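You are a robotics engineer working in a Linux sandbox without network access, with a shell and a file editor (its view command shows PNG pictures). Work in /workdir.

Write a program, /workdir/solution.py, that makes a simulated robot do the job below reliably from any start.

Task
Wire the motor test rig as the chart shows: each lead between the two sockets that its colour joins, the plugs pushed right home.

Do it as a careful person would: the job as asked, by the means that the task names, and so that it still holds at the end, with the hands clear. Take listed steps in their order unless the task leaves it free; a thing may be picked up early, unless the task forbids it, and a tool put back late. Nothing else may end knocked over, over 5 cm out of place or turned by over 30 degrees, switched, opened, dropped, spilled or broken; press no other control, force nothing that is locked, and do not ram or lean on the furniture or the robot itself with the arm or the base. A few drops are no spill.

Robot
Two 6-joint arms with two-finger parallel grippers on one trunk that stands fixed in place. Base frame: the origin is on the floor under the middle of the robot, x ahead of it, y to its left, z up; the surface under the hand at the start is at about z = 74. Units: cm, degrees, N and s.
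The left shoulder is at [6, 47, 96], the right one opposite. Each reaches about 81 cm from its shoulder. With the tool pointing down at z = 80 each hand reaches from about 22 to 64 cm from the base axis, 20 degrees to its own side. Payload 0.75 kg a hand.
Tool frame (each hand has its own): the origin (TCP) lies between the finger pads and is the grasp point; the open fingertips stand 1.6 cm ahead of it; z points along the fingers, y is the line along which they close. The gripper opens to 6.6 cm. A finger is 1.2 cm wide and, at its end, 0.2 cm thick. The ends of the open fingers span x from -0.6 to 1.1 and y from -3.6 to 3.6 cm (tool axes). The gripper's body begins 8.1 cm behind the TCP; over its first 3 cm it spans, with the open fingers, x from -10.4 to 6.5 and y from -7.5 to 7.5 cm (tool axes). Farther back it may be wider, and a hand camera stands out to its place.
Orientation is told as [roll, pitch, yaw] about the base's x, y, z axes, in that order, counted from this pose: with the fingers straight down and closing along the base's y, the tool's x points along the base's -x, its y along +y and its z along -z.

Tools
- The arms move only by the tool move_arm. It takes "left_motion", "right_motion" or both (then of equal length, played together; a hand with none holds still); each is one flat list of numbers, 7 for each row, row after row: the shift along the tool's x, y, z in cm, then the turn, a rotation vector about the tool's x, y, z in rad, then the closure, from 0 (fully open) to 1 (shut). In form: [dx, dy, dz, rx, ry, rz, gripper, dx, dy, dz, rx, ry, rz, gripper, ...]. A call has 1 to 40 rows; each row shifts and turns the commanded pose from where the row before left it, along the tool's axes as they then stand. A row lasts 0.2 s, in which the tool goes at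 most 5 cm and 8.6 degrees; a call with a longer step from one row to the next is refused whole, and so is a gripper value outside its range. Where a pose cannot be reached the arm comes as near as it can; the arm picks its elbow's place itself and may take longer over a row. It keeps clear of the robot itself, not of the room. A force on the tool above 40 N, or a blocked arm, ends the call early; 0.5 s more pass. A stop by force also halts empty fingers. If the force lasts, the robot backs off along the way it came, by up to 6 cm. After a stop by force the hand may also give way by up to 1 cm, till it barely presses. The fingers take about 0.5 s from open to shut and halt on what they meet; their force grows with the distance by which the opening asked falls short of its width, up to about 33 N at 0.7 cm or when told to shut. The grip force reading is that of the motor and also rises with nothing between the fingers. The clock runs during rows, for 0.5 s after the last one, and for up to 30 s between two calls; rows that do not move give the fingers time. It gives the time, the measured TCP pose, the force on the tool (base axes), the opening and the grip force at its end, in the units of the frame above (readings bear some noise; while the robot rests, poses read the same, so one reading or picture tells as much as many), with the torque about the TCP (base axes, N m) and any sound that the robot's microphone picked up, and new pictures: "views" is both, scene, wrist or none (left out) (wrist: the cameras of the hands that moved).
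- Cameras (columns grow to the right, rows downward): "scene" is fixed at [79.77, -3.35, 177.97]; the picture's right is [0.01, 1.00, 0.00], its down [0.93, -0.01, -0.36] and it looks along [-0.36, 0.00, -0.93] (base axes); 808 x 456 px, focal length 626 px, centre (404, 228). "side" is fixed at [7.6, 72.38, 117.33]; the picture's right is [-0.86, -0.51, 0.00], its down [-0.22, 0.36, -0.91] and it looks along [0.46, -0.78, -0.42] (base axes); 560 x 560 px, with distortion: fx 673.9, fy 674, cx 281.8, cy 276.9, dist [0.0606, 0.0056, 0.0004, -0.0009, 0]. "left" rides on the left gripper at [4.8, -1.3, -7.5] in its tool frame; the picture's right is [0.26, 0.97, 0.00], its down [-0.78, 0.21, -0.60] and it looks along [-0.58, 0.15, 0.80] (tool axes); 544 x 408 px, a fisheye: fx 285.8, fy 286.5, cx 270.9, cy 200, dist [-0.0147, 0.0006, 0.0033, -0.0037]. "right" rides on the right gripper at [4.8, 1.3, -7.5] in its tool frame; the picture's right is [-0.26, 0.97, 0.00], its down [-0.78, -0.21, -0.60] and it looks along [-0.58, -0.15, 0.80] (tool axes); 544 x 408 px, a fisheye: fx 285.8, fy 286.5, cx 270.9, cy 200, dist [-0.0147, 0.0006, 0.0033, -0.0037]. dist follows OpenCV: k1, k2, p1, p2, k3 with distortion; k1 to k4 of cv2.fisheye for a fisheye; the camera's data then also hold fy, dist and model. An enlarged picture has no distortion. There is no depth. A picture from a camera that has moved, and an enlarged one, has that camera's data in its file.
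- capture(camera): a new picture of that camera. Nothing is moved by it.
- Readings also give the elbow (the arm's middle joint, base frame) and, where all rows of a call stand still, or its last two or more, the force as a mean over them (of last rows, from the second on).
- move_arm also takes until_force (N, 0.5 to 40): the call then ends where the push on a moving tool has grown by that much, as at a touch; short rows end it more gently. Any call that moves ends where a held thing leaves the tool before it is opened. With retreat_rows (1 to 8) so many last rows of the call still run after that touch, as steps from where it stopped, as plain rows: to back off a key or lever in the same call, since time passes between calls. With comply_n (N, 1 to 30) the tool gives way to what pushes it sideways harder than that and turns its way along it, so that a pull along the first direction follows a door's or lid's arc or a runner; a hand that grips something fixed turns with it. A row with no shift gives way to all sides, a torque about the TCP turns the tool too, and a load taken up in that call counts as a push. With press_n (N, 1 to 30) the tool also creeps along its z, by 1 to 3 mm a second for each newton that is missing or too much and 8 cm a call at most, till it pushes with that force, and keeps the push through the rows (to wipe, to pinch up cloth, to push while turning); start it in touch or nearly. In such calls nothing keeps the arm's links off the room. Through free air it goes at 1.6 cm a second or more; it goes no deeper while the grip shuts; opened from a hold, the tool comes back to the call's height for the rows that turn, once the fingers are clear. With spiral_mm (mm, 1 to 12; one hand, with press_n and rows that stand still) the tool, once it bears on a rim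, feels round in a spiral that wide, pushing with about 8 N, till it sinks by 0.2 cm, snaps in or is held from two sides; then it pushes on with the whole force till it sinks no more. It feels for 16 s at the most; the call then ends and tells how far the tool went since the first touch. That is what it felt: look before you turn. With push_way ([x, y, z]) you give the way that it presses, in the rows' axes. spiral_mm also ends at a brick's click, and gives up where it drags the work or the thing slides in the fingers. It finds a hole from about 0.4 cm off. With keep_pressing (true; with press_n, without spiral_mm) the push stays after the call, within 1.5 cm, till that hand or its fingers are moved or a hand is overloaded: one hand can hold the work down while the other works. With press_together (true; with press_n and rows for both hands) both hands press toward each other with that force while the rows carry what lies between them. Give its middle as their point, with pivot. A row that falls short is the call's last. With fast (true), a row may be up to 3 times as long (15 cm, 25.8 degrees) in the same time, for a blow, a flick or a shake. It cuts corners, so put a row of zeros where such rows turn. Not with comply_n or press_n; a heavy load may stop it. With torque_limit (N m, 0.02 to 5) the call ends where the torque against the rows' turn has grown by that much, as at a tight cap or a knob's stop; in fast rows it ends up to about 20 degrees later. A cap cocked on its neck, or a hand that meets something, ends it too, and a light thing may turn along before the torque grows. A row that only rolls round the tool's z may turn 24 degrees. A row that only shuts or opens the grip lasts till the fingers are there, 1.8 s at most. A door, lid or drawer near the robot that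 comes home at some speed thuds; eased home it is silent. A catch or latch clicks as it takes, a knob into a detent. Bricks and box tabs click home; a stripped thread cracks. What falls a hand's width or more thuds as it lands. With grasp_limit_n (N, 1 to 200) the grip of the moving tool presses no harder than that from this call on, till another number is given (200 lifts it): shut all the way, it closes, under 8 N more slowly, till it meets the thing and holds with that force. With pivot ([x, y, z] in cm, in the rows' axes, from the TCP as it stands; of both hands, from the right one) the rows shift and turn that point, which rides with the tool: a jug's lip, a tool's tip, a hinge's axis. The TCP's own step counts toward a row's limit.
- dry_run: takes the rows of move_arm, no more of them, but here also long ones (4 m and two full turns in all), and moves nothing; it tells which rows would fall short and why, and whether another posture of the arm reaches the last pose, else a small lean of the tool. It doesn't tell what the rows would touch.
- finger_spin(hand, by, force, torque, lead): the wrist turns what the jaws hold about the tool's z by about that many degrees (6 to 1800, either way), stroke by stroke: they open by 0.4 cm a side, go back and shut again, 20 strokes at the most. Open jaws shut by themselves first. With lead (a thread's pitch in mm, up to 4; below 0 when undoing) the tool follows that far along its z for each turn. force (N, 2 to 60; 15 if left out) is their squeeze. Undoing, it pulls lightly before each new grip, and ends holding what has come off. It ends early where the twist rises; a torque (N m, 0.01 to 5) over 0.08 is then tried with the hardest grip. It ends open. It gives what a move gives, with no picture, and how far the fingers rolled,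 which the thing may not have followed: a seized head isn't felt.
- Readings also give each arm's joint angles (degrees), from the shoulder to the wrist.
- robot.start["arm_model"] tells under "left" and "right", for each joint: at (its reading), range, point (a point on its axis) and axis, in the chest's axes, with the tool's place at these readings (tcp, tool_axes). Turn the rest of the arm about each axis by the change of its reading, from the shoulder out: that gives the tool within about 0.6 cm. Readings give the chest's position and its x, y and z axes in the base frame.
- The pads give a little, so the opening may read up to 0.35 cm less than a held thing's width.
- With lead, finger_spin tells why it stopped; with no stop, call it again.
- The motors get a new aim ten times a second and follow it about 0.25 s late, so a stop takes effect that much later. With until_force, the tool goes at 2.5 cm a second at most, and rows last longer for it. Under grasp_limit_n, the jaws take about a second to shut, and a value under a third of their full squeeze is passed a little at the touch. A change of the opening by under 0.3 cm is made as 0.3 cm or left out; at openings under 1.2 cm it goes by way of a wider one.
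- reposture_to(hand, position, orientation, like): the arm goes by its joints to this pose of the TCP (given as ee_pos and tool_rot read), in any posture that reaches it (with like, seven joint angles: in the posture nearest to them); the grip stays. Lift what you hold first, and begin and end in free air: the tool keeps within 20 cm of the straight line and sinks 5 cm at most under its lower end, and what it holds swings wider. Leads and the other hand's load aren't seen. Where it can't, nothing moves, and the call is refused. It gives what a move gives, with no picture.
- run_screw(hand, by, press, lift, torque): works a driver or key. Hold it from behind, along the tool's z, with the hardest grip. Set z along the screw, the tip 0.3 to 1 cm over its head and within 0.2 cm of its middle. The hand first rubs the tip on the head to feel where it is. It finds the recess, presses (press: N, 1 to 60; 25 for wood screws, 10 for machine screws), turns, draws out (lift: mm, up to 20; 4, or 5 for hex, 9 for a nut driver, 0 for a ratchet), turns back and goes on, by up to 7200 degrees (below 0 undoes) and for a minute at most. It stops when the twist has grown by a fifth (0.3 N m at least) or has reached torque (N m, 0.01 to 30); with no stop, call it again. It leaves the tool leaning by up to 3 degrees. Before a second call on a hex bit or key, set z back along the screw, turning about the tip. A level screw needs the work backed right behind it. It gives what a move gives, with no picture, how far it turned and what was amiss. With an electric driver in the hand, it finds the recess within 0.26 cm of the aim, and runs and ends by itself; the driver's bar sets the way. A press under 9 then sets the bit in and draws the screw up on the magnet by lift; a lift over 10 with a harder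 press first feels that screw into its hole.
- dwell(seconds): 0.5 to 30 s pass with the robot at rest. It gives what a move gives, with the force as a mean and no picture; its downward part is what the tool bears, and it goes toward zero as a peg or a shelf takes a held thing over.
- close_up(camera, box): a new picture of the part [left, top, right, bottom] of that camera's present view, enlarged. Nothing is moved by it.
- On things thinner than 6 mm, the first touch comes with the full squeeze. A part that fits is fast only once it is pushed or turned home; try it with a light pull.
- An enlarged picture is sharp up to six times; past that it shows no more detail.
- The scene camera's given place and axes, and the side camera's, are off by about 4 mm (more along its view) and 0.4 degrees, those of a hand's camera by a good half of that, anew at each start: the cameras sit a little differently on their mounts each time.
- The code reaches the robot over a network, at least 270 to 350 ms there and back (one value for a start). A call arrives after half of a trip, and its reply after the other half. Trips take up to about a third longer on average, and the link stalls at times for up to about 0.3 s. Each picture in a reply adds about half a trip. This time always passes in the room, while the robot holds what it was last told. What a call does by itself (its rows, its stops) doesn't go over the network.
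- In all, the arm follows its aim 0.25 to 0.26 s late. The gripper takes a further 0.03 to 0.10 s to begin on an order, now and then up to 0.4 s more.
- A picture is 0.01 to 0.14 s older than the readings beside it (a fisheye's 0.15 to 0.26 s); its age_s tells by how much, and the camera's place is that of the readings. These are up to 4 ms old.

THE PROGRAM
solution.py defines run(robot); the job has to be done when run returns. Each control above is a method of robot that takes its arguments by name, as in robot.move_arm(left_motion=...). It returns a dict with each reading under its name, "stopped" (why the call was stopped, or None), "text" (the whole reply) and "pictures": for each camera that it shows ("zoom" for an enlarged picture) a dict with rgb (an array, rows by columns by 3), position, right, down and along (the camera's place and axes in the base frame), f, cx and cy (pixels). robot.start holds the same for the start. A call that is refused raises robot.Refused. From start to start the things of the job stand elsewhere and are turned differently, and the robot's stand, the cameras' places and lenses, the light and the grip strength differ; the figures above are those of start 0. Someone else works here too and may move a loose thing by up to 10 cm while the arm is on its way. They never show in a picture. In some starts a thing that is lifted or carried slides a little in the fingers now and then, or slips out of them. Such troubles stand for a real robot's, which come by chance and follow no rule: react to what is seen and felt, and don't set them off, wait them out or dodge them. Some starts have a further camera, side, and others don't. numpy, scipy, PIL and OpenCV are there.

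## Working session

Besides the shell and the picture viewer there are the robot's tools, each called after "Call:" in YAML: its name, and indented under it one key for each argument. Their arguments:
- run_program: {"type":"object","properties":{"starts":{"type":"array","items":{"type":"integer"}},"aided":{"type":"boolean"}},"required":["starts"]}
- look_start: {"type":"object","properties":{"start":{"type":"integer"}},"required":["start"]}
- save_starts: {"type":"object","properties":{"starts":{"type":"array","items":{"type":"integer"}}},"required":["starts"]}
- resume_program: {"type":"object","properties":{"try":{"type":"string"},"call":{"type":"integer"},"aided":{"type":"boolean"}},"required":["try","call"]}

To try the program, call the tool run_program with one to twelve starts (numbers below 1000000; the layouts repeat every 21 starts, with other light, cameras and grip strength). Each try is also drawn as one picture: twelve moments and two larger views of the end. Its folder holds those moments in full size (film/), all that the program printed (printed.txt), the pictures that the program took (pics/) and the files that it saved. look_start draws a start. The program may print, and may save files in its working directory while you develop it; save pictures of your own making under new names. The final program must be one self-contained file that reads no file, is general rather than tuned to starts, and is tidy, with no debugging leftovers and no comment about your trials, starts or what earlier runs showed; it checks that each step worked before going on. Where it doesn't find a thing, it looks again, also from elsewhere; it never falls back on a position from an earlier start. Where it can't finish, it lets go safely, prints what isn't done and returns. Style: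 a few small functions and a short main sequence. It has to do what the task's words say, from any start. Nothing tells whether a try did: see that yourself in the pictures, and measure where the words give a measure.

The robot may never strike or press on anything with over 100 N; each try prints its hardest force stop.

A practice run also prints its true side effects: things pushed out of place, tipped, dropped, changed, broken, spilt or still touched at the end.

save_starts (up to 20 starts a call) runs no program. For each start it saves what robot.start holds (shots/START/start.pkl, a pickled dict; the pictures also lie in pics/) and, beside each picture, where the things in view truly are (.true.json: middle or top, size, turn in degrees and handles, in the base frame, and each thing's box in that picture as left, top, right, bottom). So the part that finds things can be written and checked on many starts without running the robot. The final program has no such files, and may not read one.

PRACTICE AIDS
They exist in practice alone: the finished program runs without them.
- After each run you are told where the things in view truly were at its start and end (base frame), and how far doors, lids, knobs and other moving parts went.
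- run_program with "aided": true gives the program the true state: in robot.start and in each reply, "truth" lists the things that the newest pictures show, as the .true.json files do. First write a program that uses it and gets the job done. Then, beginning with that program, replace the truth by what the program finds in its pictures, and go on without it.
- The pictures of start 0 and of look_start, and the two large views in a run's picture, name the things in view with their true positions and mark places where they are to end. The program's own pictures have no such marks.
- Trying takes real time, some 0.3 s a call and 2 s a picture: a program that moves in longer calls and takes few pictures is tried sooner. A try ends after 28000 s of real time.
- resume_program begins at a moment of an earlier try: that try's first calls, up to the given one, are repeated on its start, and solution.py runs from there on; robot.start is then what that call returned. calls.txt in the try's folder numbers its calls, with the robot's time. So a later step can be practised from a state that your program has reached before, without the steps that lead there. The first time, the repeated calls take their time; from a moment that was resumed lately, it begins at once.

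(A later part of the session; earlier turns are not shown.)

Call:
run_program:
  starts: [1,22,43,15,36,57,16,37,58,9,4,13]
  aided: true

```text
start 1: the program ran to its end; ended at 684 s after 385 calls; force stops 0; side effects: none; picture: runs/033_start1/film.png
truly, at the start (base frame, cm): red lead middle [61.2, 43.5, 74.2]; red plug middle [51.3, 38.3, 74.6], turned -51.0 degrees; red plug middle [53.9, 35.0, 74.6], turned -51.0 degrees; yellow lead middle [46.6, 29.8, 74.2]; yellow plug middle [35.7, 27.3, 74.6], turned -67.0 degrees; yellow plug middle [37.3, 23.4, 74.6], turned -67.0 degrees; green lead middle [54.7, 14.5, 74.2]; green plug middle [44.5, 19.1, 74.6], turned -104.0 degrees; green plug middle [43.5, 15.1, 74.6], turned -104.0 degrees; blue lead middle [40.0, -17.9, 74.2]; blue plug middle [33.8, -11.9, 74.6], turned -63.0 degrees; blue plug middle [35.7, -15.7, 74.6], turned -63.0 degrees; black lead middle [44.7, -39.8, 74.2]; black plug middle [36.6, -32.1, 74.6], turned -123.0 degrees; black plug middle [34.3, -35.6, 74.6], turned -123.0 degrees
truly, at the end (base frame, cm): red lead middle [61.2, 43.5, 74.2]; red plug middle [51.3, 38.3, 74.6], turned -51.0 degrees; red plug middle [53.9, 35.0, 74.6], turned -51.0 degrees; yellow lead middle [50.5, 0.2, 80.5]; yellow plug middle [46.1, 14.8, 75.3], turned 169.0 degrees; yellow plug middle [44.6, -7.6, 79.3], turned -169.0 degrees; green lead middle [54.7, 14.5, 74.2]; green plug middle [44.5, 19.1, 74.6], turned -104.0 degrees; green plug middle [43.4, 14.8, 74.6], turned -101.0 degrees; blue lead middle [47.3, -10.3, 81.4]; blue plug middle [54.0, -14.2, 79.3], turned -167.0 degrees; blue plug middle [44.6, -11.6, 79.3], turned 168.0 degrees; black lead middle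 [44.7, -39.8, 74.2]; black plug middle [36.6, -32.1, 74.6], turned -123.0 degrees; black plug middle [34.3, -35.6, 74.6], turned -123.0 degrees

start 22: the program ran to its end; ended at 734 s after 389 calls; force stops 0; side effects: none; picture: runs/033_start22/film.png
truly, at the start (base frame, cm): red lead middle [61.2, 43.5, 74.2]; red plug middle [51.3, 38.3, 74.6], turned -51.0 degrees; red plug middle [53.9, 35.0, 74.6], turned -51.0 degrees; yellow lead middle [46.6, 29.8, 74.2]; yellow plug middle [35.7, 27.3, 74.6], turned -67.0 degrees; yellow plug middle [37.3, 23.4, 74.6], turned -67.0 degrees; green lead middle [54.7, 14.5, 74.2]; green plug middle [44.5, 19.1, 74.6], turned -104.0 degrees; green plug middle [43.5, 15.1, 74.6], turned -104.0 degrees; blue lead middle [40.0, -17.9, 74.2]; blue plug middle [33.8, -11.9, 74.6], turned -63.0 degrees; blue plug middle [35.7, -15.7, 74.6], turned -63.0 degrees; black lead middle [44.7, -39.8, 74.2]; black plug middle [36.6, -32.1, 74.6], turned -123.0 degrees; black plug middle [34.3, -35.6, 74.6], turned -123.0 degrees
truly, at the end (base frame, cm): red lead middle [61.2, 43.5, 74.2]; red plug middle [51.3, 38.3, 74.6], turned -51.0 degrees; red plug middle [53.9, 35.0, 74.6], turned -51.0 degrees; yellow lead middle [46.6, 29.8, 74.2]; yellow plug middle [35.7, 27.3, 74.6], turned -67.0 degrees; yellow plug middle [37.3, 23.4, 74.6], turned -67.0 degrees; green lead middle [51.9, -9.2, 86.4]; green plug middle [44.6, -7.6, 79.3], turned 146.0 degrees; green plug middle [54.0, -2.4, 79.3], turned -160.0 degrees; blue lead middle [51.0, -8.8, 81.2]; blue plug middle [54.0, -14.2, 79.3], turned 150.0 degrees; blue plug middle [51.6, -10.4, 76.1], turned 36.0 degrees; black lead middle [44.7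, -39.8, 74.2]; black plug middle [36.6, -32.1, 74.6], turned -123.0 degrees; black plug middle [34.3, -35.6, 74.6], turned -123.0 degrees

start 43: the program ran to its end; ended at 572 s after 317 calls; force stops 0; side effects: none; picture: runs/033_start43/film.png
truly, at the start (base frame, cm): red lead middle [61.2, 43.5, 74.2]; red plug middle [51.3, 38.3, 74.6], turned -51.0 degrees; red plug middle [53.9, 35.0, 74.6], turned -51.0 degrees; yellow lead middle [46.6, 29.8, 74.2]; yellow plug middle [35.7, 27.3, 74.6], turned -67.0 degrees; yellow plug middle [37.3, 23.4, 74.6], turned -67.0 degrees; green lead middle [54.7, 14.5, 74.2]; green plug middle [44.5, 19.1, 74.6], turned -104.0 degrees; green plug middle [43.5, 15.1, 74.6], turned -104.0 degrees; blue lead middle [40.0, -17.9, 74.2]; blue plug middle [33.8, -11.9, 74.6], turned -63.0 degrees; blue plug middle [35.7, -15.7, 74.6], turned -63.0 degrees; black lead middle [44.7, -39.8, 74.2]; black plug middle [36.6, -32.1, 74.6], turned -123.0 degrees; black plug middle [34.3, -35.6, 74.6], turned -123.0 degrees
truly, at the end (base frame, cm): red lead middle [61.2, 43.5, 74.2]; red plug middle [51.3, 38.3, 74.6], turned -51.0 degrees; red plug middle [53.9, 35.0, 74.6], turned -51.0 degrees; yellow lead middle [46.6, 29.8, 74.2]; yellow plug middle [35.7, 27.3, 74.6], turned -67.0 degrees; yellow plug middle [37.3, 23.4, 74.6], turned -67.0 degrees; green lead middle [48.9, -1.5, 87.4]; green plug middle [44.6, -7.6, 79.3], turned -156.0 degrees; green plug middle [54.0, -2.4, 79.3], turned -157.0 degrees; blue lead middle [51.0, -17.2, 80.8]; blue plug middle [44.6, -11.6, 79.3], turned -134.0 degrees; blue plug middle [54.0, -14.2, 79.3], turned -100.0 degrees; black lead middle [44.7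, -39.8, 74.2]; black plug middle [36.6, -32.1, 74.6], turned -123.0 degrees; black plug middle [34.3, -35.6, 74.6], turned -123.0 degrees

start 15: the program ran to its end; ended at 562 s after 319 calls; force stops 0; side effects: none; picture: runs/033_start15/film.png
truly, at the start (base frame, cm): red lead middle [51.6, 27.0, 74.2]; red plug middle [42.2, 33.1, 74.6], turned -112.0 degrees; red plug middle [40.6, 29.2, 74.6], turned -112.0 degrees; yellow lead middle [48.0, 9.6, 74.2]; yellow plug middle [38.5, 15.6, 74.6], turned -112.0 degrees; yellow plug middle [36.9, 11.7, 74.6], turned -112.0 degrees; green lead middle [45.2, 7.6, 74.5]; green plug middle [35.4, 6.3, 74.6], turned -93.0 degrees; green plug middle [35.2, 2.1, 74.6], turned -93.0 degrees; blue lead middle [47.0, -27.0, 75.0]; blue plug middle [36.1, -28.0, 74.6], turned -69.0 degrees; blue plug middle [37.7, -31.9, 74.6], turned -69.0 degrees; black lead middle [58.1, -33.9, 74.2]; black plug middle [47.0, -32.0, 74.6], turned -89.0 degrees; black plug middle [47.1, -36.2, 74.6], turned -89.0 degrees
truly, at the end (base frame, cm): red lead middle [51.6, 27.0, 74.2]; red plug middle [42.2, 33.1, 74.6], turned -112.0 degrees; red plug middle [40.6, 29.2, 74.6], turned -112.0 degrees; yellow lead middle [48.0, 9.6, 74.2]; yellow plug middle [38.5, 15.6, 74.6], turned -112.0 degrees; yellow plug middle [36.9, 11.7, 74.6], turned -112.0 degrees; green lead middle [50.3, -8.8, 81.1]; green plug middle [54.0, -7.4, 79.3], turned -120.0 degrees; green plug middle [44.6, -12.6, 79.3], turned -33.0 degrees; blue lead middle [52.3, -22.8, 82.7]; blue plug middle [54.0, -19.2, 79.3], turned -141.0 degrees; blue plug middle [44.6, -16.6, 79.2], turned -75.0 degrees; black lead middle [58.1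, -33.9, 74.2]; black plug middle [47.0, -32.0, 74.6], turned -89.0 degrees; black plug middle [47.1, -36.2, 74.6], turned -89.0 degrees

start 36: the program ran to its end; ended at 571 s after 317 calls; force stops 0; side effects: none; picture: runs/033_start36/film.png
truly, at the start (base frame, cm): red lead middle [51.6, 27.0, 74.2]; red plug middle [42.2, 33.1, 74.6], turned -112.0 degrees; red plug middle [40.6, 29.2, 74.6], turned -112.0 degrees; yellow lead middle [48.0, 9.6, 74.2]; yellow plug middle [38.5, 15.6, 74.6], turned -112.0 degrees; yellow plug middle [36.9, 11.7, 74.6], turned -112.0 degrees; green lead middle [45.2, 7.6, 74.5]; green plug middle [35.4, 6.3, 74.6], turned -93.0 degrees; green plug middle [35.2, 2.1, 74.6], turned -93.0 degrees; blue lead middle [47.0, -27.0, 75.0]; blue plug middle [36.2, -28.0, 74.6], turned -69.0 degrees; blue plug middle [37.7, -31.9, 74.6], turned -69.0 degrees; black lead middle [58.1, -33.9, 74.2]; black plug middle [47.0, -32.0, 74.6], turned -89.0 degrees; black plug middle [47.1, -36.2, 74.6], turned -89.0 degrees
truly, at the end (base frame, cm): red lead middle [51.6, 27.0, 74.2]; red plug middle [42.2, 33.1, 74.6], turned -112.0 degrees; red plug middle [40.6, 29.2, 74.6], turned -112.0 degrees; yellow lead middle [48.0, 9.6, 74.2]; yellow plug middle [38.5, 15.6, 74.6], turned -112.0 degrees; yellow plug middle [36.9, 11.7, 74.6], turned -112.0 degrees; green lead middle [50.6, -8.6, 81.2]; green plug middle [54.0, -7.4, 79.3], turned -121.0 degrees; green plug middle [44.6, -12.6, 79.3], turned 13.0 degrees; blue lead middle [52.6, -22.3, 82.3]; blue plug middle [54.0, -19.2, 79.3], turned -130.0 degrees; blue plug middle [44.6, -16.6, 79.3], turned -67.0 degrees; black lead middle [58.1, -34.0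, 74.2]; black plug middle [47.0, -32.0, 74.6], turned -91.0 degrees; black plug middle [47.1, -36.2, 74.6], turned -89.0 degrees

start 57: the program ran to its end; ended at 756 s after 409 calls; force stops 0; side effects: none; picture: runs/033_start57/film.png
truly, at the start (base frame, cm): red lead middle [51.6, 27.0, 74.2]; red plug middle [42.2, 33.1, 74.6], turned -112.0 degrees; red plug middle [40.6, 29.2, 74.6], turned -112.0 degrees; yellow lead middle [48.0, 9.6, 74.2]; yellow plug middle [38.5, 15.6, 74.6], turned -112.0 degrees; yellow plug middle [36.9, 11.7, 74.6], turned -112.0 degrees; green lead middle [45.2, 7.6, 74.5]; green plug middle [35.4, 6.3, 74.6], turned -93.0 degrees; green plug middle [35.2, 2.1, 74.6], turned -93.0 degrees; blue lead middle [47.0, -27.0, 75.0]; blue plug middle [36.1, -28.0, 74.6], turned -69.0 degrees; blue plug middle [37.7, -31.9, 74.6], turned -69.0 degrees; black lead middle [58.1, -33.9, 74.2]; black plug middle [47.0, -32.0, 74.6], turned -89.0 degrees; black plug middle [47.1, -36.2, 74.6], turned -89.0 degrees
truly, at the end (base frame, cm): red lead middle [51.6, 27.0, 74.2]; red plug middle [42.2, 33.1, 74.6], turned -112.0 degrees; red plug middle [40.6, 29.2, 74.6], turned -112.0 degrees; yellow lead middle [51.7, -10.8, 81.4]; yellow plug middle [38.9, -2.7, 75.6], turned -128.0 degrees; yellow plug middle [54.0, -22.8, 79.3], turned -75.0 degrees; green lead middle [49.1, -14.7, 84.5]; green plug middle [54.0, -7.4, 79.3], turned 30.0 degrees; green plug middle [44.6, -12.6, 79.3], turned 7.0 degrees; blue lead middle [53.0, -20.3, 82.6]; blue plug middle [54.0, -19.2, 79.3], turned -31.0 degrees; blue plug middle [44.6, -16.6, 79.3], turned -62.0 degrees; black lead middle [58.1, -33.9, 74.2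]; black plug middle [47.0, -32.0, 74.6], turned -89.0 degrees; black plug middle [47.1, -36.2, 74.6], turned -89.0 degrees

start 16: the program ran to its end; ended at 574 s after 319 calls; force stops 0; side effects: none; picture: runs/033_start16/film.png
truly, at the start (base frame, cm): red lead middle [46.7, 17.1, 74.2]; red plug middle [36.0, 20.5, 74.6], turned -97.0 degrees; red plug middle [35.5, 16.3, 74.6], turned -97.0 degrees; yellow lead middle [58.2, 15.9, 74.3]; yellow plug middle [48.6, 21.5, 74.6], turned -110.0 degrees; yellow plug middle [47.0, 17.7, 74.6], turned -107.0 degrees; green lead middle [44.1, 5.3, 76.7]; green plug middle [34.9, 1.2, 74.6], turned -61.0 degrees; green plug middle [37.0, -2.4, 74.6], turned -61.0 degrees; blue lead middle [41.9, -25.8, 74.2]; blue plug middle [35.1, -17.7, 74.6], turned -87.0 degrees; blue plug middle [35.3, -21.9, 74.6], turned -87.0 degrees; black lead middle [65.1, -38.5, 74.2]; black plug middle [54.0, -36.5, 74.6], turned -87.0 degrees; black plug middle [54.2, -40.7, 74.6], turned -87.0 degrees
truly, at the end (base frame, cm): red lead middle [46.7, 17.1, 74.2]; red plug middle [36.0, 20.5, 74.6], turned -97.0 degrees; red plug middle [35.5, 16.3, 74.6], turned -97.0 degrees; yellow lead middle [58.2, 15.9, 74.3]; yellow plug middle [48.6, 21.5, 74.6], turned -110.0 degrees; yellow plug middle [47.0, 17.7, 74.6], turned -107.0 degrees; green lead middle [49.0, -5.3, 83.7]; green plug middle [44.6, -12.6, 79.3], turned -129.0 degrees; green plug middle [54.0, -7.4, 79.3], turned -50.0 degrees; blue lead middle [50.6, -18.7, 81.4]; blue plug middle [44.6, -16.6, 79.3], turned 86.0 degrees; blue plug middle [54.0, -19.2, 79.3], turned -108.0 degrees; black lead middle [65.1, -38.5, 74.2]; black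 plug middle [54.0, -36.5, 74.6], turned -87.0 degrees; black plug middle [54.2, -40.7, 74.6], turned -87.0 degrees

start 37: the program ran to its end; ended at 610 s after 326 calls; force stops 0; side effects: none; picture: runs/033_start37/film.png
truly, at the start (base frame, cm): red lead middle [46.7, 17.1, 74.2]; red plug middle [36.0, 20.5, 74.6], turned -97.0 degrees; red plug middle [35.5, 16.3, 74.6], turned -97.0 degrees; yellow lead middle [58.2, 15.9, 74.3]; yellow plug middle [48.6, 21.5, 74.6], turned -110.0 degrees; yellow plug middle [47.0, 17.7, 74.6], turned -107.0 degrees; green lead middle [44.1, 5.3, 76.7]; green plug middle [34.9, 1.2, 74.6], turned -61.0 degrees; green plug middle [37.0, -2.4, 74.6], turned -61.0 degrees; blue lead middle [41.9, -25.8, 74.2]; blue plug middle [35.1, -17.7, 74.6], turned -87.0 degrees; blue plug middle [35.3, -21.9, 74.6], turned -87.0 degrees; black lead middle [65.1, -38.5, 74.2]; black plug middle [54.0, -36.5, 74.6], turned -87.0 degrees; black plug middle [54.2, -40.7, 74.6], turned -87.0 degrees; wiring chart middle [79.8, -14.9, 87.3], turned -87.0 degrees
truly, at the end (base frame, cm): red lead middle [46.7, 17.1, 74.2]; red plug middle [36.0, 20.5, 74.6], turned -97.0 degrees; red plug middle [35.5, 16.3, 74.6], turned -97.0 degrees; yellow lead middle [58.2, 15.9, 74.3]; yellow plug middle [48.6, 21.5, 74.6], turned -110.0 degrees; yellow plug middle [47.0, 17.7, 74.6], turned -107.0 degrees; green lead middle [48.7, -4.9, 84.5]; green plug middle [44.6, -12.6, 79.3], turned -84.0 degrees; green plug middle [54.0, -7.4, 79.3], turned -41.0 degrees; blue lead middle [50.4, -18.3, 81.5]; blue plug middle [44.6, -16.6, 79.3], turned 93.0 degrees; blue plug middle [54.0, -19.2, 79.3], turned -107.0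 degrees; black lead middle [65.1, -38.5, 74.2]; black plug middle [54.0, -36.5, 74.6], turned -87.0 degrees; black plug middle [54.2, -40.7, 74.6], turned -87.0 degrees

start 58: the program ran to its end; ended at 585 s after 300 calls; force stops 0; side effects: none; picture: runs/033_start58/film.png
truly, at the start (base frame, cm): red lead middle [46.7, 17.1, 74.2]; red plug middle [36.0, 20.5, 74.6], turned -97.0 degrees; red plug middle [35.5, 16.3, 74.6], turned -97.0 degrees; yellow lead middle [58.2, 15.9, 74.3]; yellow plug middle [48.6, 21.5, 74.6], turned -110.0 degrees; yellow plug middle [47.0, 17.7, 74.6], turned -107.0 degrees; green lead middle [44.1, 5.3, 76.7]; green plug middle [34.9, 1.2, 74.6], turned -61.0 degrees; green plug middle [37.0, -2.4, 74.6], turned -61.0 degrees; blue lead middle [41.9, -25.8, 74.2]; blue plug middle [35.1, -17.7, 74.6], turned -87.0 degrees; blue plug middle [35.3, -21.9, 74.6], turned -87.0 degrees; black lead middle [65.1, -38.6, 74.2]; black plug middle [54.0, -36.5, 74.6], turned -87.0 degrees; black plug middle [54.2, -40.7, 74.6], turned -87.0 degrees
truly, at the end (base frame, cm): red lead middle [46.7, 17.1, 74.2]; red plug middle [36.0, 20.5, 74.6], turned -97.0 degrees; red plug middle [35.5, 16.3, 74.6], turned -97.0 degrees; yellow lead middle [58.2, 15.9, 74.3]; yellow plug middle [48.6, 21.5, 74.6], turned -110.0 degrees; yellow plug middle [47.0, 17.7, 74.6], turned -107.0 degrees; green lead middle [48.9, -5.1, 83.7]; green plug middle [44.6, -12.6, 79.3], turned -112.0 degrees; green plug middle [54.0, -7.4, 79.3], turned -40.0 degrees; blue lead middle [51.9, -20.7, 80.6]; blue plug middle [44.6, -16.6, 79.3], turned 94.0 degrees; blue plug middle [54.0, -19.2, 79.3], turned -128.0 degrees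; black lead middle [65.1, -38.6, 74.2]; black plug middle [54.0, -36.5, 74.6], turned -87.0 degrees; black plug middle [54.2, -40.7, 74.6], turned -87.0 degrees

start 9: the program ran to its end; ended at 636 s after 346 calls; force stops 0; side effects: none; picture: runs/033_start9/film.png
truly, at the start (base frame, cm): red lead middle [60.7, 28.1, 74.2]; red plug middle [49.7, 30.5, 74.6], turned -91.0 degrees; red plug middle [49.6, 26.3, 74.6], turned -91.0 degrees; yellow lead middle [53.9, 15.6, 74.2]; yellow plug middle [42.7, 16.5, 74.6], turned -84.0 degrees; yellow plug middle [43.2, 12.3, 74.6], turned -84.0 degrees; green lead middle [58.8, 7.9, 74.2]; green plug middle [47.6, 8.4, 74.6], turned -82.0 degrees; green plug middle [48.2, 4.2, 74.6], turned -82.0 degrees; blue lead middle [62.4, -36.4, 74.3]; blue plug middle [53.9, -32.9, 74.6], turned -90.0 degrees; blue plug middle [53.9, -37.1, 74.6], turned -90.0 degrees; black lead middle [53.3, -48.7, 74.2]; black plug middle [42.3, -46.7, 74.6], turned -90.0 degrees; black plug middle [42.3, -50.8, 74.6], turned -90.0 degrees
truly, at the end (base frame, cm): red lead middle [60.7, 28.1, 74.2]; red plug middle [49.7, 30.5, 74.6], turned -91.0 degrees; red plug middle [49.6, 26.3, 74.6], turned -91.0 degrees; yellow lead middle [53.9, 15.6, 74.2]; yellow plug middle [42.7, 16.5, 74.6], turned -84.0 degrees; yellow plug middle [43.2, 12.4, 74.6], turned -83.0 degrees; green lead middle [51.5, -10.4, 82.1]; green plug middle [44.6, -17.6, 79.3], turned -155.0 degrees; green plug middle [54.0, -12.4, 79.3], turned -134.0 degrees; blue lead middle [50.7, -28.1, 84.1]; blue plug middle [54.0, -24.2, 79.2], turned -150.0 degrees; blue plug middle [44.6, -21.6, 79.3], turned -118.0 degrees; black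 lead middle [53.3, -48.7, 74.2]; black plug middle [42.3, -46.7, 74.6], turned -90.0 degrees; black plug middle [42.3, -50.8, 74.6], turned -90.0 degrees

start 4: the program ran to its end; ended at 637 s after 326 calls; force stops 0; side effects: none; picture: runs/033_start4/film.png
truly, at the start (base frame, cm): red lead middle [45.7, 15.6, 74.2]; red plug middle [34.7, 17.0, 74.6], turned -90.0 degrees; red plug middle [34.7, 12.8, 74.6], turned -90.0 degrees; yellow lead middle [65.4, 22.9, 74.2]; yellow plug middle [54.5, 20.4, 74.6], turned -66.0 degrees; yellow plug middle [56.1, 16.5, 74.6], turned -66.0 degrees; green lead middle [58.1, 10.8, 74.2]; green plug middle [47.1, 12.8, 74.6], turned -90.0 degrees; green plug middle [47.1, 8.7, 74.6], turned -90.0 degrees; blue lead middle [43.1, -27.4, 74.2]; blue plug middle [34.3, -20.1, 74.6], turned -105.0 degrees; blue plug middle [33.2, -24.1, 74.6], turned -105.0 degrees; black lead middle [70.4, -43.2, 74.2]; black plug middle [59.4, -41.3, 74.6], turned -89.0 degrees; black plug middle [59.5, -45.5, 74.6], turned -89.0 degrees
truly, at the end (base frame, cm): red lead middle [45.7, 15.7, 74.2]; red plug middle [34.7, 17.0, 74.6], turned -90.0 degrees; red plug middle [34.7, 12.8, 74.6], turned -90.0 degrees; yellow lead middle [65.4, 22.9, 74.2]; yellow plug middle [54.5, 20.4, 74.6], turned -66.0 degrees; yellow plug middle [56.1, 16.5, 74.6], turned -66.0 degrees; green lead middle [51.3, -5.9, 81.6]; green plug middle [44.6, -12.6, 79.3], turned -177.0 degrees; green plug middle [54.0, -7.4, 79.3], turned -142.0 degrees; blue lead middle [48.7, -24.0, 82.3]; blue plug middle [54.0, -19.2, 79.3], turned -141.0 degrees; blue plug middle [44.6, -16.6, 79.3], turned -66.0 degrees; black lead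 middle [70.4, -43.2, 74.2]; black plug middle [59.4, -41.3, 74.6], turned -89.0 degrees; black plug middle [59.5, -45.5, 74.6], turned -89.0 degrees

start 13: the program ran to its end; ended at 859 s after 487 calls; force stops 0; side effects: none; picture: runs/033_start13/film.png
truly, at the start (base frame, cm): red lead middle [58.1, 39.8, 74.2]; red plug middle [48.2, 34.6, 74.6], turned -52.0 degrees; red plug middle [50.8, 31.3, 74.6], turned -52.0 degrees; yellow lead middle [42.6, 19.8, 74.2]; yellow plug middle [32.0, 16.1, 74.6], turned -60.0 degrees; yellow plug middle [34.1, 12.5, 74.6], turned -60.0 degrees; green lead middle [54.0, 24.4, 74.3]; green plug middle [43.5, 20.4, 74.6], turned -59.0 degrees; green plug middle [45.7, 16.8, 74.6], turned -59.0 degrees; blue lead middle [39.7, -19.7, 74.2]; blue plug middle [30.5, -16.1, 74.6], turned -51.0 degrees; blue plug middle [33.2, -19.4, 74.6], turned -51.0 degrees; black lead middle [55.2, -42.4, 74.2]; black plug middle [47.2, -34.5, 74.6], turned -124.0 degrees; black plug middle [44.8, -38.0, 74.6], turned -124.0 degrees; wiring chart middle [78.7, 1.3, 87.3], turned -82.0 degrees
truly, at the end (base frame, cm): red lead middle [58.1, 39.8, 74.2]; red plug middle [48.2, 34.6, 74.6], turned -52.0 degrees; red plug middle [50.8, 31.3, 74.6], turned -52.0 degrees; yellow lead middle [51.3, -6.7, 79.8]; yellow plug middle [36.9, -0.5, 74.7], turned -108.0 degrees; yellow plug middle [54.0, -17.8, 79.3], turned -20.0 degrees; green lead middle [55.3, 9.1, 78.6]; green plug middle [58.9, 12.6, 74.6], turned 83.0 degrees; green plug middle [59.3, 15.9, 74.6], turned 111.0 degrees; blue lead middle [50.7, -16.0, 80.7]; blue plug middle [44.6, -11.6, 79.3], turned -100.0 degrees; blue plug middle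 [54.0, -14.2, 79.3], turned -89.0 degrees; black lead middle [55.2, -42.4, 74.2]; black plug middle [47.2, -34.5, 74.6], turned -124.0 degrees; black plug middle [44.8, -38.0, 74.6], turned -124.0 degrees
```

```bash
cd /workdir; python3 sm.py $(ls runs | grep ^033) | cut -c1-250 | grep -v -E "ok .* c0 i[0-9]+[LR][a-z]( i[0-9]+[LR][a-z])?\.v[-!]*R[-!]*\(79.[23]\)$"; grep -E "brushed|TARGET|cord .* [0-9]\.[0-9]" runs/033_*/notes.txt | cut -c6-150
```

```text
033_start1
   378 ok  SPEED LOW    c0.0#B c0.0#B c0.0#B i308Ld.x.v--R--!(79.3)
033_start13
   248 ok  MOTOR -      c0.4#B c1.2 i187Rt.v--R-!(79.3)
  ...  c0 i261Lt.v--R----(79.5)R-!(79.6)R-----(79.5)R--- PULL <354 the plug stops short o> c0 i372Lts.v--R----(79.6)R--!(79.6)R------(79.5)R--- PULL <473 the plug stops short o>
033_start15
033_start16
033_start22
033_start36
033_start37
   319 ok  SPEED LOW    c0 i246Lt.v--R---(79.4)R-!(79.3)
033_start4
033_start43
033_start57
   262 ok  MOTOR -      c0.45B c1.6 i181Ll i206Rt.v-!R----(79.3)
033_start58
033_start9
033_start1/notes.txt:[257] TARGET SPEED LOW (np.float64(0.19999999999999973), None)
033_start1/notes.txt:[257] cord SPEED LOW 0.0 [ 0.06 -0.02  1.05]
033_start1/notes.txt:[270] brushed right [-1.59  0.17  1.61] [5.5 0.  0. ] [-0.03  0.01 -0.02]
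033_start1/notes.txt:[276] cord SPEED LOW 0.0 [ 0.07 -0.05  1.05]
033_start1/notes.txt:[282] brushed right [1.21 0.17 1.61] [-5.5  0.   0. ] [-0.32 -0.15  0.15]
033_start1/notes.txt:[288] cord SPEED LOW 0.0 [-0.11 -0.11  1.09]
033_start1/notes.txt:[296] brushed right [ 1.3  -0.38  1.6 ] [-5.5  0.   0. ] [0.05 0.02 0.12]
033_start13/notes.txt:[168] TARGET MOTOR - (np.float64(0.4472135954999579), None)
033_start13/notes.txt:[168] cord MOTOR - 0.4 [-0.17  0.42  2.72]
033_start13/notes.txt:[175] brushed right [-0.02 -0.63  1.61] [-2.75  4.76  0.  ] [-1.05  1.59  0.15]
033_start13/notes.txt:[181] cord MOTOR - 1.2 [-0.36  1.21  2.69]
033_start57/notes.txt:[163] TARGET MOTOR - (np.float64(0.5656854249492386), None)
033_start57/notes.txt:[163] cord MOTOR - 0.45 [0.47 0.27 0.15]
033_start57/notes.txt:[169] brushed right [ 0.31 -1.21  1.61] [-2.75  4.76  0.  ] [-2.62  4.86 -0.01]
033_start57/notes.txt:[175] cord MOTOR - 1.6 [-0.35  1.7   0.19]
```

```bash
cd /workdir && ls && wc -l src/*.py && cat src/a_base.py src/b_arm.py
```

```text
build.sh
cal.pkl
cal2.pkl
chk.py
col.py
devlib.py
devwrap.py
e8.py
ed.py
face.png
fr.py
fric.py
gaps.pkl
geo.py
held.pkl
hist.py
ins.py
jseq.py
kin.py
lands.py
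last.sh
look.pkl
m.py
mk_held.py
mont.py
nt.sh
nthere.py
old
pics
pics.py
play.py
replay.py
resume.py
runs
seg.sh
shots
sm.py
snaps.py
solution.py
sounds.py
src
st.py
start0
stats.py
stiff.py
stiff2.py
t_chart.py
t_cord.py
t_cord2.py
t_fake.py
t_fit.py
t_gap0.py
t_gap1.py
t_gap2.py
t_h2.py
t_h3.py
t_h4.py
t_held.py
t_map.py
t_merit.py
t_next.py
t_nm.py
t_order.py
t_order2.py
t_plan.py
t_push.py
t_rank.py
t_seat.py
t_sock.py
t_spots.py
t_stand.py
t_tmp.py
t_tmp2.py
t_touch.py
trk.py
v
vis.py
wayp.py
x_trap.py
  132 src/a_base.py
  216 src/b_arm.py
  167 src/c_rig.py
  228 src/d_see.py
  162 src/e_plan.py
  435 src/f_job.py
 1340 total
"""Wires the motor test rig as its chart shows.

The rig serves as the target on which both arms are calibrated. A plug is taken off the table with
the hand leaning over its cord, so that the hand, leaning the other way, holds it upright. A plug
that can't be taken so where it lies is first laid out in front of the rig.
Lengths are in cm, angles in degrees; poses are 4 x 4 matrices in the base frame.
"""
import contextlib
import itertools

import cv2
import numpy as np
from scipy.optimize import least_squares
from scipy.spatial.transform import Rotation

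TABLE, DECK, HIGH = 74.0, 78.15, 90.0  # heights of the table, of the modules' tops and of travel
UP = np.array([0.0, 0.0, 1.0])


class Setback(Exception):
    """A step didn't work; the plug is looked for and tried anew."""


# ---------------------------------------------------------------- geometry

inv, norm = np.linalg.inv, np.linalg.norm


def first(option):
    return option[0]


def unit(v):
    return v / norm(v, axis=-1, keepdims=True)


def rot(axes, angles):
    return Rotation.from_euler(axes, angles, degrees=True).as_matrix()


def rotvec(T):
    return Rotation.from_matrix(T[:3, :3]).as_rotvec()


def pose(R=np.eye(3), p=(0, 0, 0)):
    T = np.eye(4)
    T[:3, :3], T[:3, 3] = R, p
    return T


def twist(x):
    return pose(Rotation.from_rotvec(x[:3]).as_matrix(), x[3:])


def shifted(T, by):
    return pose(p=by) @ T


def raised(T, height):
    return shifted(T, max(height - T[2, 3], 0) * UP)


def apply(T, points):
    return np.asarray(points, float) @ T[:3, :3].T + T[:3, 3]


def beyond(x, y, box):
    """How far a point lies beyond each side of a box: (x from, x to, y from, y to)."""
    return np.array([box[0] - x, x - box[1], box[2] - y, y - box[3]])


def inside(x, y, box, margin=0.0):
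    return beyond(x, y, box).max(0) < margin


DOWN = np.diag([-1.0, 1.0, -1.0])


def leaning(heading, lean):
    """Tool axes with the fingers leaning toward the heading and the camera on the other side."""
    return rot("ZY", [heading, -lean]) @ DOWN


class View:
    """An undistorted picture with its camera's pose T."""

    def __init__(self, pic):
        u, _, v = np.linalg.svd(np.column_stack([pic["right"], pic["down"], pic["along"]]))
        self.rgb, self.T = pic["rgb"], pose(u @ v, pic["position"])
        self.K = np.array([[pic["f"], 0, pic["cx"] - .5], [0, pic["f"], pic["cy"] - .5], [0, 0, 1]])

    def pixels(self, points, T=None):
        q = apply(inv(self.T if T is None else T), points) @ self.K.T
        return q[..., :2] / np.maximum(q[..., 2:], 1e-3)

    def on_plane(self, px, plane):
        """The x and y at which the pixels' rays meet the plane."""
        q = np.c_[px, np.ones(len(px))] @ inv(self.homography(plane)).T
        return q[:, :2] / q[:, 2:]

    def homography(self, plane):
        return self.K @ (inv(self.T) @ plane)[:3, [0, 1, 3]]

    def sample(self, image, points):
        """The image's values where a grid of points shows; 0 outside the picture."""
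        return cv2.remap(image, np.float32(self.pixels(points)), None, cv2.INTER_LINEAR)

    def cover(self, solids):
        """Where convex solids, given by their corners, show."""
        mask = np.zeros(self.rgb.shape[:2], np.uint8)
        for corners in solids:
            hull = cv2.convexHull(np.int32(np.clip(self.pixels(corners), -9999, 9999) * 8))
            cv2.fillConvexPoly(mask, hull, 1, shift=3)
        return mask > 0


def grid(scale, box):
    """The x and y of the pixels of a top view, at so many pixels per cm."""
    return np.mgrid[box[0]:box[1]:1 / scale, box[2]:box[3]:1 / scale]


def correlate(image, patch, mask):
    score = cv2.matchTemplate(image, patch, cv2.TM_CCOEFF_NORMED, mask=np.uint8(mask))
    return np.where(np.abs(score) <= 1, score, 0)


def best_of(score):
    return np.unravel_index(np.argmax(score), score.shape)


def disc(radius):
    return cv2.getStructuringElement(cv2.MORPH_ELLIPSE, (2 * round(radius) + 1,) * 2)


# ---------------------------------------------------------------- the arms

WRIST_AXES = rot("Y", -90) @ DOWN
STIFFNESS = np.array([550, 550, 550, 200, 200, 200])  # of the joints, in N cm per degree
PICTURE = np.array([544, 408])
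WIDE, NEAR, HELD = (70, 0, 474, 330), (130, 0, 410, 240), (171, 40, 371, 240)  # parts of a hand camera's picture
HALVES = (75, 0, 290, 120), (252, 0, 467, 120)
FINGERTIP = [(x, y, 1.6) for x in (-.12, .87) for y in (0, .2)]
FINGER = [*FINGERTIP, (-2.2, .55, -5), (1.9, .45, -5), (-2.2, 3, -5), (2.3, 3, -5)]
KNUCKLE = list(itertools.product((-2.3, 2.9), (.65, 3.4), (-6.6, -4.8)))
PALM = [list(itertools.product((-2, 2), (-7.5, 7.5), (-8.1, -11))),
        [(x, y, z) for x, z in ((5.4, -6.7), (6.2, -7.9), (0, -9)) for y in (-3.3, 3.3)],  # camera
        [(x, y, z) for x, z in ((-9.7, -9.3), (-11.1, -11.6), (0, -9)) for y in (-3.3, 3.3)]]  # bracket


def jaws(width, parts=(FINGER, KNUCKLE)):
    """The corners of the fingers' parts, in the tool's frame."""
    return [(np.array(part) + (0, width / 2, 0)) * (1, side, 1) for part in parts for side in (1, -1)]


class Arm:
    """One arm. Its poses are the true ones: those of the joints' readings plus their calibrated offsets."""

    def __init__(self, robot, side):
        self.robot, self.side, self.sign = robot, side, 1 if side == "left" else -1
        model = robot.start["arm_model"][side]
        shoulder, elbow, wrist, tcp = np.array([*(model["point"][i] for i in (1, 3, 5)), model["tcp"]])
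        self.shoulder = shoulder + robot.start["chest position"]
        self.links = norm([elbow - shoulder, wrist - elbow, tcp - wrist], axis=1)
        self.crook = np.degrees(np.arccos(unit(elbow - shoulder)[2])) - model["at"][1]
        self.shoulder_end = model["range"][1][1]
        self.offsets, self.mount_error = np.zeros(6), np.zeros(6)
        self.grip, self.snaps, self.held = 0.0, 0, np.eye(4)
        self.take_in(robot.start)
        self.aim = self.reading
        camera = View(robot.start["pictures"][side])
        self.mount, self.lens = inv(self.reading) @ camera.T, camera.K

    def take_in(self, reply):
        self.reading = pose(rot("xyz", reply[self.side + "_tool_rot"]) @ DOWN, reply[self.side + "_ee_pos"])
        self.width, self.force = reply[self.side + "_gripper_width"], np.array(reply[self.side + "_wrist_force"])

    def forward(self, q):
        upper, fore = rot("ZY", [[q[0], q[1] + self.crook - 90], [q[0], q[1] + q[2] - 90]])
        R = fore @ rot("XYX", q[3:]) @ WRIST_AXES
        return pose(R, self.shoulder + self.links @ [upper[:, 0], fore[:, 0], R[:, 2]])

    def joints(self, T):
        """Elbow up, wrist bent the usual way; beyond reach, the all but stretched arm."""
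        upper, fore, hand = self.links
        w = T[:3, 3] - hand * T[:3, 2] - self.shoulder
        r = min(norm(w), upper + fore - .3)
        a, b = np.degrees(np.arccos([(upper ** 2 + r * r - fore ** 2) / (2 * upper * r),
                                     (fore ** 2 + r * r - upper ** 2) / (2 * fore * r)]))
        heading, rise = np.degrees([np.arctan2(w[1], w[0]), np.arcsin(unit(w)[2])])
        M = rot("ZY", [heading, b - rise]).T @ T[:3, :3] @ WRIST_AXES.T
        wrist = np.arctan2(M[1, 0], -M[2, 0]), np.arccos(np.clip(M[0, 0], -1, 1)), np.arctan2(M[0, 1], M[0, 2])
        return np.r_[heading, 90 - rise - a - self.crook, a + b + self.crook, np.degrees(wrist)]

    def ease(self, T):
        """By how many degrees the pose is clear of the joints' ends and of the singular postures."""
        q = self.joints(T) - self.offsets
        return min(self.shoulder_end - q[1], q[1] + 45, (q[2] - self.crook - 20) / 2, 140 - q[2],
                   105 - abs(q[3]), q[4] - 14, 116 - q[4], 165 - abs(q[5]))

    @property
    def tool(self):
        return self.forward(self.joints(self.reading) + self.offsets)

    @property
    def plug(self):
        return self.tool @ self.held

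    def camera(self, q):
        return self.forward(q + self.offsets) @ self.mount @ twist(self.mount_error)

    def send(self, rows, **options):
        try:
            reply = self.robot.move_arm(**{self.side + "_motion": np.ravel(rows).tolist()}, **options)
        except self.robot.Refused as refusal:
            self.aim = self.reading
            raise Setback(str(refusal)) from refusal
        self.take_in(reply)
        self.snaps += "snap" in reply["text"]
        self.stopped = reply["stopped"] or ("out of reach" in reply["text"] and "the arm fell short")

    def play(self, path, rest=0, **options):
        """Runs the commanded pose along the path, then holds it for so many rows."""
        steps = [inv(a) @ b for a, b in zip([self.aim] + path, path)] + [np.eye(4)] * rest
        self.aim = path[-1] if path else self.aim
        for i in range(0, len(steps), 40):
            self.send([(*s[:3, 3], *rotvec(s), self.grip) for s in steps[i:i + 40]], **options)
            if self.stopped:
                if "sank" not in self.stopped: dbg("STOP", self.stopped[:90])
                self.aim = self.reading
                break

    def go(self, path, rest=0):
        """Runs a path on which nothing should stop the arm."""
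        self.play(path, rest)
        if self.stopped:
            raise Setback(self.stopped)

    def line(self, goal, step):
        """A straight path of commanded poses."""
        turn, shift = rotvec(inv(self.aim) @ goal), goal[:3, 3] - self.aim[:3, 3]
        n = int(max(norm(shift) / step, norm(turn) / .12)) + 1
        return [shifted(self.aim @ twist(np.r_[turn * t, 0, 0, 0]), shift * t) for t in np.arange(1, n + 1) / n]

    def sweep(self, q0, q1, floor=0):
        """A path on which all joints turn evenly, raised where it dips under the floor."""
        n = int(np.abs(q1 - q0).max() / 9) + 1
        while True:
            path = [raised(self.forward(q), floor) for q in np.linspace(q0, q1, n + 1)]
            steps = [inv(a) @ b for a, b in zip(path, path[1:])]
            excess = max(max(norm(s[:3, 3]) / 3.5, norm(rotvec(s)) / .14) for s in steps)
            if excess <= 1:
                return path[1:]
            n = int(n * excess) + 1

    def travel(self, goal, rest=1):
        """Goes up, across and down to the goal."""
        self.aim = self.reading
        here, there = self.joints(self.aim), self.joints(goal) - self.offsets
        over_here, over_there = (self.joints(raised(self.forward(q), HIGH)) for q in (here, there))
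        floor = min(self.forward(over_here)[2, 3], self.forward(over_there)[2, 3], HIGH)
        self.go(self.sweep(here, over_here) + self.sweep(over_here, over_there, floor)
                + self.sweep(over_there, there), rest)

    def nudge(self, by, step=1.5):
        self.go(self.line(shifted(self.aim, by), step))

    def head_for(self, goal, step=.7):
        self.go(self.line(self.aim @ inv(self.tool) @ goal, step))

    def settle(self, goal, within, point):
        """Goes straight to the goal; works against the joints' friction till the tool's point is there."""
        for attempt in range(9):
            miss = apply(goal, point) - apply(self.tool, point)
            miss[2] -= np.clip(miss[2], -.15, .15)
            if attempt < 2 and norm(rotvec(inv(self.tool) @ goal)) > .015:
                self.head_for(goal)
            elif norm(miss) > within:
                self.nudge(.75 * miss, .7)
            else:
                break
        dbg("settle", attempt, apply(goal, point) - apply(self.tool, point), np.degrees(rotvec(goal @ inv(self.tool))))

    def press_down(self, force=4, **options):
        self.play([], 12, press_n=force, push_way=(-self.tool[2, :3]).tolist(), **options)

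    def drag(self, by):
        self.play(self.line(shifted(self.aim, by), .3), press_n=2, push_way=(-self.tool[2, :3]).tolist())

    def bear(self, force):
        """Winds the joints up by as much as it takes for the tool to meet this force."""
        q = self.joints(self.reading)
        levers = np.degrees([(self.forward(q + turn) - self.forward(q))[:3, 3] for turn in np.eye(6)])
        self.play(self.line(self.forward(self.joints(self.aim) + levers @ (self.force - force) / STIFFNESS), .4))

    def relax(self):
        """Unwinds the joints, so that the tool presses on nothing."""
        for _ in range(4):
            self.bear(2 * UP)
            if norm(self.force) < 7:
                break
        self.aim = self.reading

    def open_to(self, width, rest=0):
        """Sets the opening; without rows of rest, it changes during the next move."""
        self.grip = float(np.clip(1 - width / 6.6, 0, 1))
        if rest:
            self.play([], rest)

    def squeeze(self, force=200):
        self.play([], 3, grasp_limit_n=force)

    def regrip(self):
        """Lets go for a moment, too short for a springy cord to pull the plug away, and grips with full force."""
        self.send([(0, 0, 0, 0, 0, 0, grip) for grip in (1 - 1.5 / 6.6, 1, 1, 1)], grasp_limit_n=200)

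    def look(self, box):
        view = View(self.robot.close_up(camera=self.side, box=list(box))["pictures"]["zoom"])
        view.arm, view.q, view.width = self, self.joints(view.T @ inv(self.mount)), self.width
        view.T, self.view = self.camera(view.q), view
        return view

    def zoom_on(self, point, size):
        """A picture of so many cm round a point."""
        ray, f = apply(inv(self.camera(self.joints(self.reading))), point), self.lens[0, 0]
        middle, half = self.lens[:2, 2] + f * np.arccos(unit(ray)[2]) * unit(ray[:2]), f * size / 2 / norm(ray)
        middle = np.clip(middle, half, PICTURE - half)
        return self.look(np.r_[middle - half, middle + half].astype(int).tolist())

    def look_at(self, target, heading, lean, distance, box):
        """Points the fingers at the target, or as near to it as they can, and takes a picture."""
        R, homeward = leaning(heading, lean), unit((self.shoulder - target) * (1, 1, 0))
        goals = [pose(R, target - distance * R[:, 2] + shift * homeward) for shift in range(25)]
        self.travel(max(goals, key=lambda goal: min(self.ease(goal), 4)), 2)
        return self.look(box)

    def park(self):
        """Goes out of the way, to where the camera overlooks the arm's half of the table."""
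        self.open_to(6.6)
        goal = pose(leaning(-15 * self.sign, 20), (34, 26 * self.sign, 117))
        if norm(self.tool[:3, 3] - goal[:3, 3]) > 3:
            self.travel(goal, 2)


def hidden(view, margin):
    """Where the fingers, grown by about the margin, hide a hand camera's view."""
    tool = view.T @ inv(view.arm.mount @ twist(view.arm.mount_error))
    mask = view.cover(apply(tool, part) for part in jaws(view.width))
    return cv2.dilate(np.uint8(mask), disc(margin * view.K[0, 0] / 10)) > 0
```

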